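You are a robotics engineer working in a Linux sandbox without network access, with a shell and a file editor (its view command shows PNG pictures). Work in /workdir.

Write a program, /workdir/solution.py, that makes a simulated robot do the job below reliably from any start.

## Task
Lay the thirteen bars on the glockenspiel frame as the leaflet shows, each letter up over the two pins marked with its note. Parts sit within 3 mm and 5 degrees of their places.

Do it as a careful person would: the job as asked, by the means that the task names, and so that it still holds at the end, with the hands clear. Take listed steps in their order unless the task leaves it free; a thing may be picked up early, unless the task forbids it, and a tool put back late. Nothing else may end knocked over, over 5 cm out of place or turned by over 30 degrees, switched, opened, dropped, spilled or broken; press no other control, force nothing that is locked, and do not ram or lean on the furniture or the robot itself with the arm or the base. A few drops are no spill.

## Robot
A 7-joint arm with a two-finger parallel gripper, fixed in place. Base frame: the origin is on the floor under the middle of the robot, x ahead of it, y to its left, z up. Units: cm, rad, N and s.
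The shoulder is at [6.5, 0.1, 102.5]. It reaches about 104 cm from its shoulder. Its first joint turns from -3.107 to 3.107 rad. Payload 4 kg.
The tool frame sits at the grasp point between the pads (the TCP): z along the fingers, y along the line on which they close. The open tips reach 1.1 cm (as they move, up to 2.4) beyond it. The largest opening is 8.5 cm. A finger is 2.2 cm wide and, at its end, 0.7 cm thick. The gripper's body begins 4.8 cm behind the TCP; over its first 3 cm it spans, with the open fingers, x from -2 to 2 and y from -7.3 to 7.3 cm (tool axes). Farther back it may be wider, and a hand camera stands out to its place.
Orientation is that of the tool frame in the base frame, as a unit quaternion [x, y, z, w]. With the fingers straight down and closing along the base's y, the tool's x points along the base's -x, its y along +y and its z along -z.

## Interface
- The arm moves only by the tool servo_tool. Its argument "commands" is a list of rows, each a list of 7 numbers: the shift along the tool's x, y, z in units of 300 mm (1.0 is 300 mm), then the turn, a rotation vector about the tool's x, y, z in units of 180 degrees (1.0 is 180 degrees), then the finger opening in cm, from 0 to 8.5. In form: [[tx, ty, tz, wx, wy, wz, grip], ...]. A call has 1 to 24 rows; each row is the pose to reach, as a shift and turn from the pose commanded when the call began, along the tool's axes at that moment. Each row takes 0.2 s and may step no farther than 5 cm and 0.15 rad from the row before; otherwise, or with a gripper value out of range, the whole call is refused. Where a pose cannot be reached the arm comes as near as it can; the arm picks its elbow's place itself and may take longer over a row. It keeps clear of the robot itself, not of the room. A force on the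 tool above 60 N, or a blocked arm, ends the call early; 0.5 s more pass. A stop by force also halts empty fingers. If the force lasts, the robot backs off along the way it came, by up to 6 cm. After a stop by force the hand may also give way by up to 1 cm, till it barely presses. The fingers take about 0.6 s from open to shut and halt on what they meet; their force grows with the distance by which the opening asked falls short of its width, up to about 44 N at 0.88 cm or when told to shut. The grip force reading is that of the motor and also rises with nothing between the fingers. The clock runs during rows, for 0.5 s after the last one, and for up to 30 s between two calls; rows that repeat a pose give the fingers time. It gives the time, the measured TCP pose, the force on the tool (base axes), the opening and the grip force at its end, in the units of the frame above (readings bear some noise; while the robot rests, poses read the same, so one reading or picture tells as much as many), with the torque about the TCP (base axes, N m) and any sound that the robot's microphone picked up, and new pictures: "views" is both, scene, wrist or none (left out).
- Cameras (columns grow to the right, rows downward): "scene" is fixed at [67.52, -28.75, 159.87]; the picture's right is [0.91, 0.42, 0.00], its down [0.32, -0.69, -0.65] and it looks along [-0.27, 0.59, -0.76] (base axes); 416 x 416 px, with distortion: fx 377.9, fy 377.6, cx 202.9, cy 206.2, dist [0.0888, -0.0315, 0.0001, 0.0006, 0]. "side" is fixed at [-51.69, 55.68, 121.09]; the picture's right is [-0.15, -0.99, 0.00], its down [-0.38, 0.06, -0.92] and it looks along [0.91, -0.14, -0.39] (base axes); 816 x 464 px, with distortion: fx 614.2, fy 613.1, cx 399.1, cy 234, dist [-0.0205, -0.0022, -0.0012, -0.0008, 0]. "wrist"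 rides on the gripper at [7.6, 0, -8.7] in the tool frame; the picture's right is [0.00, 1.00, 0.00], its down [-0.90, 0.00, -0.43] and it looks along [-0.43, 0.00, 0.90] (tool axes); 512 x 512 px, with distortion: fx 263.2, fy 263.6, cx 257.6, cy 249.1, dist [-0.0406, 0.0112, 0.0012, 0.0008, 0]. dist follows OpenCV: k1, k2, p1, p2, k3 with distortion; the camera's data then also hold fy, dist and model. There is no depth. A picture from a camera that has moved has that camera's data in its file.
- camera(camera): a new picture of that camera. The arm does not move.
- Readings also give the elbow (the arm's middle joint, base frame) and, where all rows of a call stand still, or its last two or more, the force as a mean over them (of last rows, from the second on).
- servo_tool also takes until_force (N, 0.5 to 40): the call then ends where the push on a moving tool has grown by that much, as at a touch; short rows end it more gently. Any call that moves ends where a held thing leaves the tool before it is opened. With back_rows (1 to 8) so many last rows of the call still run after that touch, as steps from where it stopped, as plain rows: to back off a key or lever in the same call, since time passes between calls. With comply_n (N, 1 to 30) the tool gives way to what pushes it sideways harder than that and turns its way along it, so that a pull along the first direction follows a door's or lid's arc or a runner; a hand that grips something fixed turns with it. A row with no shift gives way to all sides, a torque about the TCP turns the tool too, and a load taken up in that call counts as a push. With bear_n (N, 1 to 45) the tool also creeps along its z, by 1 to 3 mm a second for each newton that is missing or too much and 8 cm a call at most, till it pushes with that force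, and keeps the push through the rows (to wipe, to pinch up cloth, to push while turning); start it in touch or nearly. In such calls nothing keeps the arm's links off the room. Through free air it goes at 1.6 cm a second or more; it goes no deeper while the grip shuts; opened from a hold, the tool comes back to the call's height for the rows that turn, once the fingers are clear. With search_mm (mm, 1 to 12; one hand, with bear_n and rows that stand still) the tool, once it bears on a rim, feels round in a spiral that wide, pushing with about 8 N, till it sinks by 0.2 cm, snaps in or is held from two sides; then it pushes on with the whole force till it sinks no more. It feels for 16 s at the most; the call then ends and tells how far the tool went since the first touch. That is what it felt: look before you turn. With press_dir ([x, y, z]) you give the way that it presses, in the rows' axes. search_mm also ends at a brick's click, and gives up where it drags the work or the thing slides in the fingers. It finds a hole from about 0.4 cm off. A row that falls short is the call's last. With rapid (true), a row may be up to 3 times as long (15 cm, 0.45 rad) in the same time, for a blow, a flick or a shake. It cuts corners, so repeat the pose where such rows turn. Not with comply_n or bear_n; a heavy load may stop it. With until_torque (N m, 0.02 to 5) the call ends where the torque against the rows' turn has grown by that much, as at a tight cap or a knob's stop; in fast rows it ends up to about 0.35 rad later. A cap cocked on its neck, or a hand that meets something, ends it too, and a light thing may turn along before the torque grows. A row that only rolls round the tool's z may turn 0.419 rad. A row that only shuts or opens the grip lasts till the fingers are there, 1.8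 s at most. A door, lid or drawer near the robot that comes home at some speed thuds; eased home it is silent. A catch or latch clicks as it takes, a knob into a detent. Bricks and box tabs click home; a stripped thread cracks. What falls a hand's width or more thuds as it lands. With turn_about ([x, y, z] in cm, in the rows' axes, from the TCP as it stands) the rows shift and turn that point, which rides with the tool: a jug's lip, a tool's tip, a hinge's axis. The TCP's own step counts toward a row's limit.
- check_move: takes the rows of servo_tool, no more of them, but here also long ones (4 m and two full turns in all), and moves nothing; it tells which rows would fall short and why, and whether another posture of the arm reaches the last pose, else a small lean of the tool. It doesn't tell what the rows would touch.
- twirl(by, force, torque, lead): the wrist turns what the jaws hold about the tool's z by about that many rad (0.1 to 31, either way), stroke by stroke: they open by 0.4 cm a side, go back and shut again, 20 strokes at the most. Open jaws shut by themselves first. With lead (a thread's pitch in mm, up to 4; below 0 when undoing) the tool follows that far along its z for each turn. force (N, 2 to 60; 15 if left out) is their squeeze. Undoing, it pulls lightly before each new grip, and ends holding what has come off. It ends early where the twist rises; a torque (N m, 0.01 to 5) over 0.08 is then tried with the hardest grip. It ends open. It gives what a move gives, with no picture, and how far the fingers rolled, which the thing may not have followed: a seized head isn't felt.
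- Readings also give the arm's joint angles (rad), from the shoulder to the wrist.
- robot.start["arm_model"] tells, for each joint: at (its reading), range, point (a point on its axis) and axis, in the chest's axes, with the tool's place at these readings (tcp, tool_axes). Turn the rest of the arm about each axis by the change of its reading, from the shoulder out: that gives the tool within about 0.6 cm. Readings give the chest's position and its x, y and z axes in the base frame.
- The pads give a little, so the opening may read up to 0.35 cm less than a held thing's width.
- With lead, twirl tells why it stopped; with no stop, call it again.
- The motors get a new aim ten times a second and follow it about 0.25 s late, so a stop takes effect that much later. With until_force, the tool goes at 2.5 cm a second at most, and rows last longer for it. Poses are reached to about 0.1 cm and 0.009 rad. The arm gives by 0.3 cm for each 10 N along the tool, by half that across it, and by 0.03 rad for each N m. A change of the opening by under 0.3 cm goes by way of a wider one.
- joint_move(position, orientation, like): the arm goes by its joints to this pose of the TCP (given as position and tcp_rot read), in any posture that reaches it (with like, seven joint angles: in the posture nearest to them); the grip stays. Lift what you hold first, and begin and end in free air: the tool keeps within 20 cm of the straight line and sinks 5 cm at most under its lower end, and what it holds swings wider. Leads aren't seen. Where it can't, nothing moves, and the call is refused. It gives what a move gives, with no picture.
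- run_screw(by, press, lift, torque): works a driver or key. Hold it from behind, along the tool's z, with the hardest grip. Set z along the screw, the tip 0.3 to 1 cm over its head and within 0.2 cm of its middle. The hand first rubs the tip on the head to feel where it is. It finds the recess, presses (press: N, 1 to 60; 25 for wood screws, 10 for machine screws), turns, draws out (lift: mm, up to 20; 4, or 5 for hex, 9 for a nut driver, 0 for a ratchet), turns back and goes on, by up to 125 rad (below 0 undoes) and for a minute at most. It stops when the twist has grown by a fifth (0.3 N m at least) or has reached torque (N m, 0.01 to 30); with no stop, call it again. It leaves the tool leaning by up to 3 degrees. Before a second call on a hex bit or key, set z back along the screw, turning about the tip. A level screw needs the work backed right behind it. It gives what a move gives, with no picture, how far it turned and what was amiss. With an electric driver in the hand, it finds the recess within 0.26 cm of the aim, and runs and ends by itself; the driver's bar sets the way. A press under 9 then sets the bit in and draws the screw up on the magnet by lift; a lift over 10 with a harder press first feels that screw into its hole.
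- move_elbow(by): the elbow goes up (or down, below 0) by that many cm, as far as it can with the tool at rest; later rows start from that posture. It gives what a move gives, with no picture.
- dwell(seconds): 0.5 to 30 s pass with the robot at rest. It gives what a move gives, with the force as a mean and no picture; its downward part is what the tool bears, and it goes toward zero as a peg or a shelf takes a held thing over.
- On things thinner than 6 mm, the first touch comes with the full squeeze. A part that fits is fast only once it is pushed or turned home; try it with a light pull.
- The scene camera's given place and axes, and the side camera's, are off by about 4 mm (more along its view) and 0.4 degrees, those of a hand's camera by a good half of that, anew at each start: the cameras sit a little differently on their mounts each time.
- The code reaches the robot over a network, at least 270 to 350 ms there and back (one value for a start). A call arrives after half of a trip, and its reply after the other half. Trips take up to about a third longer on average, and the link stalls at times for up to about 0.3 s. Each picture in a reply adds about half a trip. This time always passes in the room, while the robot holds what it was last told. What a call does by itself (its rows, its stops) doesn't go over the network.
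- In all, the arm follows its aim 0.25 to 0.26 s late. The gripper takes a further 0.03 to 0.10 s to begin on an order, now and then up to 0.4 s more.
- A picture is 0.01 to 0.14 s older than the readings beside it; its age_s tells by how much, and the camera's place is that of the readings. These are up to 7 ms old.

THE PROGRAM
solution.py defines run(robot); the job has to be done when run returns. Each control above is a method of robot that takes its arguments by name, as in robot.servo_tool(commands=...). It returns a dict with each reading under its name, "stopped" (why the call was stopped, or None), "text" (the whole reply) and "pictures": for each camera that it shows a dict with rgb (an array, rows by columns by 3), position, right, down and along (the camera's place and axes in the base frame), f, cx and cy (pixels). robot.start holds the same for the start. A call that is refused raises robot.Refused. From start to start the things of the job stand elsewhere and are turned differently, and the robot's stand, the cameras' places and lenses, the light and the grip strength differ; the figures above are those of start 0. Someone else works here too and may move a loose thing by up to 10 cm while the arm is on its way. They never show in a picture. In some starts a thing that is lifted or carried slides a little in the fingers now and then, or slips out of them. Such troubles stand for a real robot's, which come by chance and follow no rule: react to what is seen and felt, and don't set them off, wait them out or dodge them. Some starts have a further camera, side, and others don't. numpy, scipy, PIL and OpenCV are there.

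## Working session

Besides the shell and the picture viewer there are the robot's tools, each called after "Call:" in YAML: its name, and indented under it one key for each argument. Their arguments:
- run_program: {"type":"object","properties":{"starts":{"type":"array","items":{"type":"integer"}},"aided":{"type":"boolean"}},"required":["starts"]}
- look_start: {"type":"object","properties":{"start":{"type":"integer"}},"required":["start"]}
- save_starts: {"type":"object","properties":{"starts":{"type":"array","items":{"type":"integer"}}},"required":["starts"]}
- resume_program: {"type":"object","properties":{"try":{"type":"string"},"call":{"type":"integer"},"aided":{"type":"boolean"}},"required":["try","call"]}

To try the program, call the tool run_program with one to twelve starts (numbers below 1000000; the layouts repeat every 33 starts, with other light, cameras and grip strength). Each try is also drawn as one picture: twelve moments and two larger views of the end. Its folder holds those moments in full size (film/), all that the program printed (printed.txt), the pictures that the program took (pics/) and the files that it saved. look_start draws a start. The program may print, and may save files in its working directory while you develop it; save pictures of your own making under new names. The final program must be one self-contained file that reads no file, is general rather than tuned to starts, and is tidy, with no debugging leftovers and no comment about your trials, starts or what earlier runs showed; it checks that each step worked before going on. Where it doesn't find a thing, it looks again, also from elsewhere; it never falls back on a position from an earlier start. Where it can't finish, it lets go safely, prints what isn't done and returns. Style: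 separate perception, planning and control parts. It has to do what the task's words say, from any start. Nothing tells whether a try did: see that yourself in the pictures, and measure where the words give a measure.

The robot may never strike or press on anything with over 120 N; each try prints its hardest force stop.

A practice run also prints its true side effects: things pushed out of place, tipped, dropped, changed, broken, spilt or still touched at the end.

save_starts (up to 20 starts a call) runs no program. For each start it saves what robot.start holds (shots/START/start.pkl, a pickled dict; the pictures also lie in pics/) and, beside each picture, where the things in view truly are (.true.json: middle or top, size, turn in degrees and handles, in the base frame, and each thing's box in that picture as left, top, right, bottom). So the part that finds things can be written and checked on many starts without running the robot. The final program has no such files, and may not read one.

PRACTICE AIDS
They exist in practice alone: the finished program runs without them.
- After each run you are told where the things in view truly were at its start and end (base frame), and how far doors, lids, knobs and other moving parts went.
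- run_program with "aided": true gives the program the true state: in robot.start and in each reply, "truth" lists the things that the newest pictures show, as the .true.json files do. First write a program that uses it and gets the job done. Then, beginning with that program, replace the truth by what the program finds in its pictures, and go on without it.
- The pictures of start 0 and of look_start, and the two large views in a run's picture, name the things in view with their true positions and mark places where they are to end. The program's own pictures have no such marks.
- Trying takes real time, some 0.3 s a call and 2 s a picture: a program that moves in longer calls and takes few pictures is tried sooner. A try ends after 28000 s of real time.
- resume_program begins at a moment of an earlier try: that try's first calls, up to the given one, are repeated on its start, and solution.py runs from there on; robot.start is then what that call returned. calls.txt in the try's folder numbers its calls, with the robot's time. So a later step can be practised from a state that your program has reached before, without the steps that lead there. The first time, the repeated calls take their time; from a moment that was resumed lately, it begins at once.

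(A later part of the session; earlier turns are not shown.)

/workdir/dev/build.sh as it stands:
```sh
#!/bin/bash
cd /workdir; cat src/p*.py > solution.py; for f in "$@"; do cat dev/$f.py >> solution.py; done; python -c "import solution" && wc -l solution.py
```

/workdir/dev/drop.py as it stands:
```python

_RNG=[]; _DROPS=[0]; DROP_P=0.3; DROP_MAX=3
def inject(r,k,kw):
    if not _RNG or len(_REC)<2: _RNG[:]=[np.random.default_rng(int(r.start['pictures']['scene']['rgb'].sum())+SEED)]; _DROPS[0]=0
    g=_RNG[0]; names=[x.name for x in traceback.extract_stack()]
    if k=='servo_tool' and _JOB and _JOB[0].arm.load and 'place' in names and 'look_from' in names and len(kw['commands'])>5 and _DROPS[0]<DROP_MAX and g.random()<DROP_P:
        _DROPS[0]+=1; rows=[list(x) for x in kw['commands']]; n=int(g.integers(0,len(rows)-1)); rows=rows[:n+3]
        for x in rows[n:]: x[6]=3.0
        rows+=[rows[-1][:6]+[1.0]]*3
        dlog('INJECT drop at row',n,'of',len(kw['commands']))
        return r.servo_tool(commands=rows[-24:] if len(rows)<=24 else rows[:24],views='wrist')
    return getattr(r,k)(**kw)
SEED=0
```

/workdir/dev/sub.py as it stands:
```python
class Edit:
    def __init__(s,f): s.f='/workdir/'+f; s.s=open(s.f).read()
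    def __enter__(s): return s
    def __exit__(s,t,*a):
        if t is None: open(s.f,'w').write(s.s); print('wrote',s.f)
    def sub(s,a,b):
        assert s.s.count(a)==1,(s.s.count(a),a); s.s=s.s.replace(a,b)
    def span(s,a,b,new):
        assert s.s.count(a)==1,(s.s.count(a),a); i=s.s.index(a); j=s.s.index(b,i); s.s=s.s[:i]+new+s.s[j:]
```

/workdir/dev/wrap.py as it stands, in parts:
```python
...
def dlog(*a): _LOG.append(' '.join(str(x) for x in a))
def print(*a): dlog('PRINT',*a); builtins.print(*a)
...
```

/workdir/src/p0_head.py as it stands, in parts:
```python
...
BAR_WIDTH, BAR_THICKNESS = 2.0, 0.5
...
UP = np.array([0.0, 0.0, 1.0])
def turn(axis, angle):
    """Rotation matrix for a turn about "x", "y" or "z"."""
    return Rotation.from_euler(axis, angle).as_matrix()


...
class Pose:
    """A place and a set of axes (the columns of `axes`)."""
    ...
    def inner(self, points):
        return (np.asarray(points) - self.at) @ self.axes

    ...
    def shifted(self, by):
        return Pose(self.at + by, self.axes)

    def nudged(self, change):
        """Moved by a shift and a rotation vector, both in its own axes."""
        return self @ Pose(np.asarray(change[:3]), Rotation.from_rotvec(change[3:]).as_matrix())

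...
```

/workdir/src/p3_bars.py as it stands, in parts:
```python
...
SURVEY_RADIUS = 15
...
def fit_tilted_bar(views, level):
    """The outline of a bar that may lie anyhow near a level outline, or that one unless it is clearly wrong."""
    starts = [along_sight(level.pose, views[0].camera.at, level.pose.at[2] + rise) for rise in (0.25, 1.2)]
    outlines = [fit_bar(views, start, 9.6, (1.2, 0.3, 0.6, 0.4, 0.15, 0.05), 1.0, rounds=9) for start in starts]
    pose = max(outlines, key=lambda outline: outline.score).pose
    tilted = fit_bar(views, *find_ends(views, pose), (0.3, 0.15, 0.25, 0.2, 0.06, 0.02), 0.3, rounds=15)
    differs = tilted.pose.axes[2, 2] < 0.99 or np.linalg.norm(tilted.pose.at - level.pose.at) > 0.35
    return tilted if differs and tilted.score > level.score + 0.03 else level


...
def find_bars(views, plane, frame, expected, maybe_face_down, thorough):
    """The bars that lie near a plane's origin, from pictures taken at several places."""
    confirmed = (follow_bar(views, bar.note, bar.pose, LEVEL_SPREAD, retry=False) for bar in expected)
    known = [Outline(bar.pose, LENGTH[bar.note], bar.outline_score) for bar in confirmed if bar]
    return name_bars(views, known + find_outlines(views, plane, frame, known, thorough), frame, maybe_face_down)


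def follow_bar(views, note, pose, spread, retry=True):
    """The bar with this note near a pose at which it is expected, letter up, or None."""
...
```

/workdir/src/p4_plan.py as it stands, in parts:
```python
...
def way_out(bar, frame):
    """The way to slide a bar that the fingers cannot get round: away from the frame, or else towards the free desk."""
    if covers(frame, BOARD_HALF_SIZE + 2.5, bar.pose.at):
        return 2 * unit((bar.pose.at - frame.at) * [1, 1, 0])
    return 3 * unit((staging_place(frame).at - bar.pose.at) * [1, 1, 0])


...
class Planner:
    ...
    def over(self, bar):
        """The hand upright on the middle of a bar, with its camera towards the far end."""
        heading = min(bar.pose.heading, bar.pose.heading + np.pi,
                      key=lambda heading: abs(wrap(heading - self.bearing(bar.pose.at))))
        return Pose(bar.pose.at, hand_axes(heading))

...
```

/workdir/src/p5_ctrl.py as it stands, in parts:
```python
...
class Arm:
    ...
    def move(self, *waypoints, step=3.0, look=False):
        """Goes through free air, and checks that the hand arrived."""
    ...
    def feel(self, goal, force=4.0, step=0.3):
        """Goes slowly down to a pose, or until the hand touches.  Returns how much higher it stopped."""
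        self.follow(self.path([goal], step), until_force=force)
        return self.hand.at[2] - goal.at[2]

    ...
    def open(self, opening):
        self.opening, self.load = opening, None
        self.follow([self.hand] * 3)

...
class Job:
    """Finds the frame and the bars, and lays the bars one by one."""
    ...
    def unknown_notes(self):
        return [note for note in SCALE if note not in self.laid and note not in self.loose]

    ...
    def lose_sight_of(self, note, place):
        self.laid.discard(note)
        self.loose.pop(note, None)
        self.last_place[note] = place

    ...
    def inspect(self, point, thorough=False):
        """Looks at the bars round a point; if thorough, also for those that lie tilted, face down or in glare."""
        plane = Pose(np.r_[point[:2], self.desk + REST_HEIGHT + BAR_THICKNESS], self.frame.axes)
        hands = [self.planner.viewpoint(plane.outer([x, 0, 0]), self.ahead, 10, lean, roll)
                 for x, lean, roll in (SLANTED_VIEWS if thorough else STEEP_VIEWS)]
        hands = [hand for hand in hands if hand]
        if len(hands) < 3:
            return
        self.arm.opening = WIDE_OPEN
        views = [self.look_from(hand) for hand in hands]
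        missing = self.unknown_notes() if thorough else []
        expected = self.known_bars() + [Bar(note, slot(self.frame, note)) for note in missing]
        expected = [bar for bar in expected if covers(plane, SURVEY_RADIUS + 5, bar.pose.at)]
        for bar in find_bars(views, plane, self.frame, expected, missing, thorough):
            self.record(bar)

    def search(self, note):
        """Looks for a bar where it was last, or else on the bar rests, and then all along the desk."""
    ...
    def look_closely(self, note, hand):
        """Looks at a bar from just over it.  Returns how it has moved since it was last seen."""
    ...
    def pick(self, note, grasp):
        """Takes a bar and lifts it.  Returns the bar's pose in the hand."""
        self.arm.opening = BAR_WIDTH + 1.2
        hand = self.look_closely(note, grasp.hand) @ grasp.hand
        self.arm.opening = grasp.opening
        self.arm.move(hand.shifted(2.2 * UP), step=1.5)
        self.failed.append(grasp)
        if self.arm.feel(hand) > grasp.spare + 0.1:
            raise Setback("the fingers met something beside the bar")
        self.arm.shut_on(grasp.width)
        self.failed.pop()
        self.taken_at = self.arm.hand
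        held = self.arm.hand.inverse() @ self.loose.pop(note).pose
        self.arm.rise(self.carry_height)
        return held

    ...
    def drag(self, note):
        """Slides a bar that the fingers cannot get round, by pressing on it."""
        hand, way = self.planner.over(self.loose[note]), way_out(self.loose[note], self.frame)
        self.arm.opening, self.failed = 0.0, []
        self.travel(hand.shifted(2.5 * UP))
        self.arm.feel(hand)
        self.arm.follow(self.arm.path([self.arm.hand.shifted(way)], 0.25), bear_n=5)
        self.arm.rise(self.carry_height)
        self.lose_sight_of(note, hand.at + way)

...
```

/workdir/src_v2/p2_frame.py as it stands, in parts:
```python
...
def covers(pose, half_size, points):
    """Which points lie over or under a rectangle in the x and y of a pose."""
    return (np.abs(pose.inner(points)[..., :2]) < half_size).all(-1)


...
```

```bash
cd /workdir; cat > dev/moved.py <<'E'

_adv=Job.advance; _CNT=[0,None]
def _advance(s,note):
    if _CNT[1] is not s: _CNT[:]=[0,s]
    _CNT[0]+=1; g=np.random.default_rng(int(s.arm.robot.start['pictures']['scene']['rgb'].sum())+_CNT[0])
    if _CNT[0]==2:
        a=g.uniform(0,6.28); d=g.uniform(3,10)*np.array([np.cos(a),-abs(np.sin(a)),0]); d=s.frame.axes@d; side=np.sign(s.frame.inner(s.loose[note].pose.at)[0])
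        for n,b in list(s.loose.items()):
            if np.sign(s.frame.inner(b.pose.at)[0])==side: s.loose[n]=replace(b,pose=b.pose.shifted(d))
        dlog('INJECT rest belief shift',d)
    if _CNT[0]==8:
        a=g.uniform(0,6.28); d=g.uniform(3,10)*np.array([np.cos(a),-abs(np.sin(a)),0]); t=g.uniform(-.3,.3)
        s.frame=s.frame.nudged([*d,0,0,t]); dlog('INJECT frame belief shift',d,t)
    return _adv(s,note)
Job.advance=_advance
E
sed -i 's/DROP_P=0.3; DROP_MAX=3/DROP_P=0.25; DROP_MAX=2/' dev/drop.py; cat > dev/show.sh <<'E'
#!/bin/bash
# brief view of a run's log: only what is out of the ordinary
python3 - "$@" <<'P'
import sys,re
for r in sys.argv[1:]:
    print('==',r); L=open(f'/workdir/runs/{r}/log.txt').read().split('\n'); hot=0
    for l in L:
        m=re.search(r'err \[\s*(\S+)\s+(\S+)\s+(\S+?)\s*\] (\S+) tilt (\S+)',l)
        bad=m and (max(abs(float(m[k])) for k in (1,2,3))>0.35 or float(m[5])>5 or 'up-' in l)
        key=re.search('INJECT|PRINT|FAILED|Traceback|Error|drag|flip|set_down|bare_place|None\)|False\)|follow_bar.*None|cpu|find_bars',l)
        if 'INJECT' in l or 'PRINT' in l: hot=3
        if bad or key or (hot and re.search('grasp|search_frame|STOP',l)):
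            print(l[:150]); hot-=bool(hot and 'grasp' in l)
P
E
chmod +x dev/show.sh; dev/build.sh wrap drop moved
```

```text
1464 solution.py
```

Call:
run_program:
  starts: [45,52]
  aided: true

```text
start 45: the program ran to its end; ended at 551 s after 206 calls; force stops 0; side effects: none; picture: runs/019_start45/film.png
truly, at the start (base frame, cm): natural note bar middle [11.1, 60.2, 77.9], turned -41.0 degrees; sharp note bar middle [17.5, 55.4, 77.9], turned -40.0 degrees; natural note bar middle [65.8, -2.6, 77.9], turned -57.0 degrees; sharp note bar middle [55.2, 12.9, 77.9], turned -55.0 degrees; natural note bar middle [5.0, 65.5, 77.9], turned -41.0 degrees; natural note bar middle [58.3, 9.3, 77.9], turned -58.0 degrees; sharp note bar middle [23.6, 50.1, 77.9], turned -38.0 degrees; natural note bar middle [14.4, 57.9, 77.9], turned -37.0 degrees; sharp note bar middle [63.3, 1.4, 77.9], turned -60.0 degrees; natural note bar middle [52.7, 16.9, 77.9], turned -58.0 degrees; sharp note bar middle [8.2, 63.0, 77.9], turned -38.0 degrees; natural note bar middle [60.8, 5.3, 77.9], turned -55.0 degrees; natural note bar middle [20.5, 52.6, 77.9], turned -41.0 degrees; bar rest middle [59.3, 7.1, 76.8], turned -58.0 degrees; drive pedal footswitch middle [64.3, 26.8, 80.6], slid to -0.0 (shut 0.0, open 0.2); echo pedal footswitch middle [72.8, 18.3, 80.6], slid to -0.0 (shut 0.0, open 0.2)
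truly, at the end (base frame, cm): natural note bar middle [34.2, 42.5, 78.8], turned -45.0 degrees; sharp note bar middle [43.4, 49.5, 78.8], turned -45.0 degrees; natural note bar middle [36.4, 40.7, 78.8], turned -45.0 degrees; sharp note bar middle [45.3, 47.2, 78.8], turned -45.0 degrees; natural note bar middle [38.7, 38.8, 78.8], turned -45.0 degrees; natural note bar middle [40.9, 36.9, 78.8], turned -45.0 degrees; sharp note bar middle [49.0, 42.9, 78.8], turned -45.0 degrees; natural note bar middle [43.1, 35.0, 78.8], turned -45.0 degrees; sharp note bar middle [50.7, 40.6, 78.8], turned -45.0 degrees; natural note bar middle [45.3, 33.2, 78.8], turned -46.0 degrees; sharp note bar middle [52.7, 38.3, 78.8], turned -45.0 degrees; natural note bar middle [47.5, 31.3, 78.8], turned -45.0 degrees; natural note bar middle [49.7, 29.1, 78.8], turned -45.0 degrees; glockenspiel frame middle [45.4, 39.4, 77.9], turned -45.0 degrees; drive pedal footswitch middle [64.3, 26.8, 80.6], slid to -0.0 (shut 0.0, open 0.2); drive gain knob middle [68.2, 33.1, 80.3], turned to 135.0 degrees (shut 0.0, open 270.0)
truly, parts that move: drive pedal footswitch slides from 0 (shut) to 2 (open) mm: -0 at the start, -0 to -0 on the way, -0 at the end; echo pedal footswitch slides from 0 (shut) to 2 (open) mm: -0 at the start, -0 to -0 on the way, -0 at the end; drive gain knob turns from 0 (shut) to 270 (open) degrees: 135 at the start, 135 to 135 on the way, 135 at the end; metronome switch turns from -12 (shut) to 12 (open) degrees: -12 at the start, -12 to -12 on the way, -12 at the end; tempo dial turns from 0 (shut) to 270 (open) degrees: 67.5 at the start, 67.5 to 67.5 on the way, 67.5 at the end
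D#: the bar is not where it was
G#: the bar is not where it was
D: the bar slipped out of the fingers
E: the bar slipped out of the fingers
All thirteen bars lie on their pins.

start 52: the program ran to its end; ended at 613 s after 216 calls; force stops 0; side effects: none; picture: runs/019_start52/film.png
truly, at the start (base frame, cm): natural note bar middle [15.0, 66.7, 77.9], turned -37.0 degrees; sharp note bar middle [21.8, 62.4, 77.9], turned -35.0 degrees; natural note bar middle [74.2, 13.7, 77.9], turned -44.0 degrees; sharp note bar middle [60.5, 26.6, 77.9], turned -43.0 degrees; natural note bar middle [8.5, 71.5, 77.9], turned -37.0 degrees; natural note bar middle [64.3, 23.7, 77.9], turned -46.0 degrees; sharp note bar middle [28.3, 57.6, 77.9], turned -34.0 degrees; natural note bar middle [18.5, 64.7, 77.9], turned -32.0 degrees; sharp note bar middle [70.9, 17.0, 77.9], turned -47.0 degrees; natural note bar middle [57.2, 29.9, 77.9], turned -46.0 degrees; sharp note bar middle [11.8, 69.2, 77.9], turned -34.0 degrees; natural note bar middle [67.6, 20.4, 77.9], turned -43.0 degrees; natural note bar middle [25.0, 59.9, 77.9], turned -37.0 degrees; bar rest middle [18.5, 64.7, 76.8], turned -34.0 degrees
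truly, at the end (base frame, cm): natural note bar middle [38.0, 52.9, 78.8], turned -45.0 degrees; sharp note bar middle [47.2, 60.0, 78.8], turned -45.0 degrees; natural note bar middle [40.2, 51.0, 78.8], turned -45.0 degrees; sharp note bar middle [49.1, 57.5, 78.8], turned -45.0 degrees; natural note bar middle [42.5, 49.2, 78.8], turned -45.0 degrees; natural note bar middle [44.5, 47.2, 78.8], turned -45.0 degrees; sharp note bar middle [52.7, 53.1, 78.8], turned -46.0 degrees; natural note bar middle [46.8, 45.3, 78.8], turned -45.0 degrees; sharp note bar middle [54.6, 51.0, 78.8], turned -45.0 degrees; natural note bar middle [49.1, 43.5, 78.8], turned -45.0 degrees; sharp note bar middle [56.5, 48.5, 78.8], turned -45.0 degrees; natural note bar middle [51.3, 41.7, 78.8], turned -45.0 degrees; natural note bar middle [53.5, 39.5, 78.8], turned -46.0 degrees; glockenspiel frame middle [49.3, 49.7, 77.9], turned -45.0 degrees; drive pedal footswitch middle [67.8, 37.4, 80.6], slid to -0.0 (shut 0.0, open 0.2); drive gain knob middle [71.7, 43.7, 80.3], turned to 135.0 degrees (shut 0.0, open 270.0)
truly, parts that move: drive pedal footswitch slides from 0 (shut) to 2 (open) mm: -0 at the start, -0 to -0 on the way, -0 at the end; drive gain knob turns from 0 (shut) to 270 (open) degrees: 135 at the start, 135 to 135 on the way, 135 at the end; echo pedal footswitch slides from 0 (shut) to 2 (open) mm: -0 at the start, -0 to -0 on the way, -0 at the end; metronome switch turns from -12 (shut) to 12 (open) degrees: -12 at the start, -12 to -12 on the way, -12 at the end; tempo dial turns from 0 (shut) to 270 (open) degrees: 67.5 at the start, 67.5 to 67.5 on the way, 67.5 at the end
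D#: the bar is not where it was
B: the bar slipped out of the fingers
B: the bar slipped out of the fingers
All thirteen bars lie on their pins.
```

```bash
cd /workdir; dev/show.sh 019_start45 019_start52
```

```text
== 019_start45
#9 find_bars -> 
#12 find_bars -> 
INJECT rest belief shift [-3.75  3.63  0.  ]
#23 grasp -> G(P[51.4  16.55 76.91] [ 34.6   0.  180. ] op3.2 sp1.00 True) t=76
#24 follow_bar D# -> None t=80
#24 pick FAILED the bar is not where it was
PRINT D#: the bar is not where it was
#30 find_bars -> 
#30 grasp -> G(P[55.19 12.83 76.91] [ 34.1   0.  180. ] op3.2 sp1.00 True) t=93
#42 grasp -> G(P[23.6  49.89 76.91] [ 51.1   0.  180. ] op3.2 sp1.00 True) t=138
   #50 advance/place/feel STOP stopped in row 5: the force on the tool changed by as much a [49.45 42.48 81.49] [-0.6, -0.7, 0.4] 1.96
#57 grasp -> G(P[59.55  4.88 76.91] [ 29.8   0.  180. ] op3.2 sp1.00 True) t=168
#58 follow_bar G# -> None t=173
#58 pick FAILED the bar is not where it was
PRINT G#: the bar is not where it was
#64 find_bars -> 
#64 grasp -> G(P[63.31  1.29 76.91] [ 29.6   0.  180. ] op3.2 sp1.00 True) t=187
#75 grasp -> G(P[ 8.14 62.95 76.91] [ 51.2   0.  180. ] op3.2 sp1.00 True) t=223
INJECT frame belief shift [-6.35 -5.63  0.  ] -0.20097946661086646
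#87 grasp -> G(P[11.05 60.16 76.91] [ 48.5   0.  180. ] op3.2 sp1.00 True) t=251
#94 search_frame -> P[45.94 38.89 78.56] [-45.   0.   0.] 0.64 t=270
#101 grasp -> G(P[65.78 -2.72 76.91] [ 33.1   0.  180. ] op3.2 sp1.00 True) t=283
INJECT drop at row 6 of 20
#107 place FAILED the bar slipped out of the fingers
PRINT D: the bar slipped out of the fingers
#112 find_bars -> 
#112 grasp -> G(P[55.55 12.32 76.91] [ 36.8   0.  180. ] op3.2 sp1.00 True) t=312
#123 grasp -> G(P[ 4.97 65.49 76.91] [ 48.2   0.  180. ] op3.2 sp1.00 True) t=356
INJECT drop at row 10 of 17
#129 place FAILED the bar slipped out of the fingers
PRINT E: the bar slipped out of the fingers
#134 find_bars -> 
#134 grasp -> G(P[28.27 46.71 76.12] [  46.3    0.  -176.8] op3.2 sp0.28 True) t=385
#146 grasp -> G(P[58.22  9.18 76.91] [ 31.6   0.  180. ] op3.2 sp1.00 True) t=423
#157 grasp -> G(P[14.37 57.83 76.91] [ 53.1   0.  180. ] op3.2 sp1.00 True) t=447
PRINT All thirteen bars lie on their pins.
cpu 111.946707683
== 019_start52
#9 find_bars -> 
#12 find_bars -> 
INJECT rest belief shift [-4.37  3.82  0.  ]
#24 grasp -> G(P[56.1  30.41 76.93] [ 46.8  -3.  180. ] op3.2 sp0.97 True) t=78
#25 follow_bar D# -> None t=82
#25 pick FAILED the bar is not where it was
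PRINT D#: the bar is not where it was
#31 find_bars -> 
#31 grasp -> G(P[60.5  26.45 76.93] [ 46.4  -3.  180. ] op3.2 sp0.97 True) t=96
#44 grasp -> G(P[28.32 57.36 76.87] [ 55.4   0.  180. ] op3.2 sp1.00 True) t=142
#55 grasp -> None t=165
   #57 advance/drag/feel STOP stopped in row 9: the force on the tool changed by as much a [66.56 20.57 80.58] [-0.5, -0.6, 1.4] 0.0
#59 drag G# -> None t=178
#64 find_bars -> 
INJECT frame belief shift [-3.34 -3.87  0.  ] -0.08745287048935796
#88 grasp -> G(P[14.96 66.64 76.87] [ 53.   0. 180.] op3.2 sp1.00 True) t=258
#95 search_frame -> P[49.34 49.54 78.52] [-45.   0.   0.] 0.63 t=277
#101 grasp -> G(P[74.14 13.47 76.87] [ 45.1   0.  180. ] op3.2 sp1.00 True) t=290
   #110 advance/place/feel STOP stopped in row 4: the force on the tool changed by as much a [40.21 50.64 80.94] [-0.4, 0.4, 0.6] 1.98
#113 grasp -> G(P[ 8.47 71.49 76.93] [ 52.9  -3.  180. ] op3.2 sp0.97 True) t=318
   #126 advance/drag/feel STOP stopped in row 10: the force on the tool changed by as much  [63.64 23.97 80.59] [-0.3, -0.6, 1.7] 0.0
#128 drag F -> None t=355
#133 find_bars -> 
INJECT drop at row 0 of 10
#174 place FAILED the bar slipped out of the fingers
PRINT B: the bar slipped out of the fingers
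#179 find_bars -> 
#179 grasp -> G(P[64.89 21.96 76.87] [ 48.8   0.  180. ] op3.2 sp1.00 True) t=477
INJECT drop at row 3 of 10
#185 place FAILED the bar slipped out of the fingers
PRINT B: the bar slipped out of the fingers
#190 find_bars -> 
#190 grasp -> G(P[59.34 29.59 76.87] [ 48.4   0.  180. ] op3.2 sp1.00 True) t=532
#201 grasp -> G(P[24.97 59.7  76.87] [ 53.1   0.  180. ] op3.2 sp1.00 True) t=580
PRINT All thirteen bars lie on their pins.
cpu 151.049058686<stdin>:7: SyntaxWarning: invalid escape sequence '\)'
```

```bash
cd /workdir; sed -i 's/key=re.search(/key=re.search(r/' dev/show.sh; python - <<'E'
exec(open('/workdir/dev/sub.py').read())
with Edit('src/p3_bars.py') as e:
    e.sub('''    return tilted if differs and tilted.score > level.score + 0.03 else level''','''    if not differs or tilted.score < level.score + 0.03:
        return level
    roll = np.arctan2(*tilted.pose.axes[2, 1:])
    return tilted if abs(roll) > 0.15 else tilted._replace(pose=tilted.pose.nudged([0, 0, 0, -roll, 0, 0]))''')
with Edit('src/p5_ctrl.py') as e:
    e.sub('''        for bar in find_bars(views, plane, self.frame, expected, missing, thorough):
''','''        for bar in expected:
            if thorough and bar.note in self.loose and covers(plane, SURVEY_RADIUS, bar.pose.at):
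                self.lose_sight_of(bar.note, bar.pose.at)
        for bar in find_bars(views, plane, self.frame, expected, self.unknown_notes() * thorough, thorough):
''')
    e.span('''        hand, way = self.planner.over(''','''        self.arm.feel(hand)
        self.arm.follow''','''        self.arm.opening, self.failed = BAR_WIDTH + 1.2, []
        self.look_closely(note, self.planner.over(self.loose[note]))
        hand, way = self.planner.over(self.loose[note]), way_out(self.loose[note], self.frame)
        self.arm.open(0.0)
        self.arm.move(hand.shifted(2.5 * UP))
''')
E
python - <<'E'
exec(open('/workdir/dev/ld.py').read())
p=Pose(np.zeros(3),turn('z',1)@turn('y',.3)@turn('x',.1)); r=np.arctan2(*p.axes[2,1:]); print(r,p.nudged([0,0,0,-r,0,0]).axes)
E
sed -i 's/DROP_P=0.25; DROP_MAX=2/DROP_P=0.35; DROP_MAX=4/; s/n=int(g.integers(0,len(rows)-1))/n=int(g.integers(len(rows)\/\/4,len(rows)-1))/' dev/drop.py; dev/build.sh wrap drop; awk 'length>120{print FILENAME": "FNR": "length}' src/*.py
```

```text
wrote /workdir/src/p3_bars.py
wrote /workdir/src/p5_ctrl.py
0.09999999999999999 [[ 0.516 -0.841  0.16 ]
 [ 0.804  0.54   0.249]
 [-0.296  0.     0.955]]
1457 solution.py
src/p2_frame.py: 82: 122
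src/p3_bars.py: 37: 125
src/p3_bars.py: 109: 122
src/p4_plan.py: 149: 121
src/p5_ctrl.py: 396: 121
src/p5_ctrl.py: 402: 124
```

Call:
run_program:
  starts: [53,47]
  aided: true

```text
start 53: the program ran to its end; ended at 1245 s after 343 calls; force stops 0; side effects: none; picture: runs/020_start53/film.png
truly, at the start (base frame, cm): natural note bar middle [0.6, 65.6, 77.9], turned -31.0 degrees; sharp note bar middle [7.8, 62.1, 77.9], turned -29.0 degrees; natural note bar middle [64.5, 8.8, 77.9], turned -40.0 degrees; sharp note bar middle [50.0, 20.6, 77.9], turned -39.0 degrees; natural note bar middle [-6.4, 69.7, 77.9], turned -31.0 degrees; natural note bar middle [53.9, 18.0, 77.9], turned -42.0 degrees; sharp note bar middle [14.7, 58.0, 77.9], turned -28.0 degrees; natural note bar middle [4.3, 64.0, 77.9], turned -26.0 degrees; sharp note bar middle [61.0, 11.8, 77.9], turned -43.0 degrees; natural note bar middle [46.4, 23.7, 77.9], turned -42.0 degrees; sharp note bar middle [-2.8, 67.8, 77.9], turned -28.0 degrees; natural note bar middle [57.5, 14.9, 77.9], turned -39.0 degrees; natural note bar middle [11.2, 59.9, 77.9], turned -31.0 degrees; bar rest middle [4.3, 64.0, 76.8], turned -28.0 degrees
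truly, at the end (base frame, cm): natural note bar middle [24.0, 52.8, 78.8], turned -45.0 degrees; sharp note bar middle [33.1, 59.9, 78.8], turned -45.0 degrees; natural note bar middle [26.1, 50.8, 78.8], turned -45.0 degrees; sharp note bar middle [34.9, 57.5, 78.8], turned -45.0 degrees; natural note bar middle [28.1, 49.8, 79.8], turned -65.0 degrees; natural note bar middle [30.8, 47.1, 78.8], turned -45.0 degrees; sharp note bar middle [38.7, 53.2, 78.8], turned -45.0 degrees; natural note bar middle [28.3, 49.8, 79.1], turned -60.0 degrees; sharp note bar middle [40.6, 51.0, 78.8], turned -45.0 degrees; natural note bar middle [35.1, 43.5, 78.8], turned -45.0 degrees; sharp note bar middle [42.5, 48.7, 78.8], turned -46.0 degrees; natural note bar middle [37.4, 41.5, 78.8], turned -45.0 degrees; natural note bar middle [28.6, 47.3, 79.7], turned -39.0 degrees; glockenspiel frame middle [35.2, 49.6, 77.9], turned -45.0 degrees; drive pedal footswitch middle [53.7, 37.4, 80.6], slid to -0.0 (shut 0.0, open 0.2); drive gain knob middle [57.6, 43.7, 80.3], turned to 135.0 degrees (shut 0.0, open 270.0)
truly, parts that move: drive gain knob turns from 0 (shut) to 270 (open) degrees: 135 at the start, 135 to 135 on the way, 135 at the end; drive pedal footswitch slides from 0 (shut) to 2 (open) mm: -0 at the start, -0 to -0 on the way, -0 at the end; metronome switch turns from -12 (shut) to 12 (open) degrees: -12 at the start, -12 to -12 on the way, -12 at the end; tempo dial turns from 0 (shut) to 270 (open) degrees: 67.5 at the start, 67.5 to 67.5 on the way, 67.5 at the end; echo mix knob turns from 0 (shut) to 270 (open) degrees: 135 at the start, 135 to 135 on the way, 135 at the end; echo pedal footswitch slides from 0 (shut) to 2 (open) mm: -0 at the start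, -0 to -0 on the way, -0 at the end; drive tone knob turns from 0 (shut) to 270 (open) degrees: 135 at the start, 135 to 135 on the way, 135 at the end
E: the bar slipped out of the fingers
E: the bar does not go over its pins
E: the bar does not go over its pins
F: the bar does not go over its pins
G: the bar is nowhere to be seen
A: the bar slipped out of the fingers
C': the bar slipped out of the fingers
Stopped: the search has taken too long
Not done: these bars are not on their pins: E, G, C'

start 47: the program ran to its end; ended at 530 s after 200 calls; force stops 0; side effects: none; picture: runs/020_start47/film.png
truly, at the start (base frame, cm): natural note bar middle [8.6, 64.8, 77.9], turned -50.0 degrees; sharp note bar middle [14.3, 59.1, 77.9], turned -49.0 degrees; natural note bar middle [69.5, 8.3, 77.9], turned -31.0 degrees; sharp note bar middle [53.2, 17.6, 77.9], turned -29.0 degrees; natural note bar middle [3.4, 71.0, 77.9], turned -50.0 degrees; natural note bar middle [57.5, 15.7, 77.9], turned -32.0 degrees; sharp note bar middle [19.4, 52.9, 77.9], turned -47.0 degrees; natural note bar middle [11.6, 62.0, 77.9], turned -46.0 degrees; sharp note bar middle [65.5, 10.8, 77.9], turned -34.0 degrees; natural note bar middle [49.1, 20.1, 77.9], turned -32.0 degrees; sharp note bar middle [6.1, 68.0, 77.9], turned -47.0 degrees; natural note bar middle [61.5, 13.2, 77.9], turned -29.0 degrees; natural note bar middle [16.7, 55.9, 77.9], turned -50.0 degrees; bar rest middle [11.6, 62.0, 76.8], turned -48.0 degrees; glockenspiel frame middle [42.4, 49.5, 77.9], turned -45.0 degrees
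truly, at the end (base frame, cm): natural note bar middle [30.9, 52.9, 78.8], turned -46.0 degrees; sharp note bar middle [40.0, 59.9, 78.8], turned -45.0 degrees; natural note bar middle [33.2, 51.2, 78.8], turned -45.0 degrees; sharp note bar middle [41.9, 57.6, 78.8], turned -45.0 degrees; natural note bar middle [35.3, 49.2, 78.8], turned -45.0 degrees; natural note bar middle [37.6, 47.4, 78.8], turned -45.0 degrees; sharp note bar middle [45.6, 53.3, 78.8], turned -45.0 degrees; natural note bar middle [39.8, 45.5, 78.8], turned -45.0 degrees; sharp note bar middle [47.5, 51.0, 78.8], turned -47.0 degrees; natural note bar middle [41.9, 43.6, 78.8], turned -45.0 degrees; sharp note bar middle [49.3, 48.7, 78.8], turned -43.0 degrees; natural note bar middle [44.2, 41.7, 78.8], turned -45.0 degrees; natural note bar middle [46.3, 39.6, 78.8], turned -45.0 degrees; glockenspiel frame middle [42.2, 49.8, 77.9], turned -45.0 degrees; drive pedal footswitch middle [60.7, 37.4, 80.6], slid to -0.0 (shut 0.0, open 0.2); drive gain knob middle [64.6, 43.7, 80.3], turned to 135.0 degrees (shut 0.0, open 270.0)
truly, parts that move: drive pedal footswitch slides from 0 (shut) to 2 (open) mm: -0 at the start, -0 to -0 on the way, -0 at the end; drive gain knob turns from 0 (shut) to 270 (open) degrees: 135 at the start, 135 to 135 on the way, 135 at the end; metronome switch turns from -12 (shut) to 12 (open) degrees: -12 at the start, -12 to -12 on the way, -12 at the end; tempo dial turns from 0 (shut) to 270 (open) degrees: 67.5 at the start, 67.5 to 67.5 on the way, 67.5 at the end; echo pedal footswitch slides from 0 (shut) to 2 (open) mm: -0 at the start, -0 to -0 on the way, -0 at the end
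A#: the bar slipped out of the fingers
A#: the bar slipped out of the fingers
All thirteen bars lie on their pins.
```

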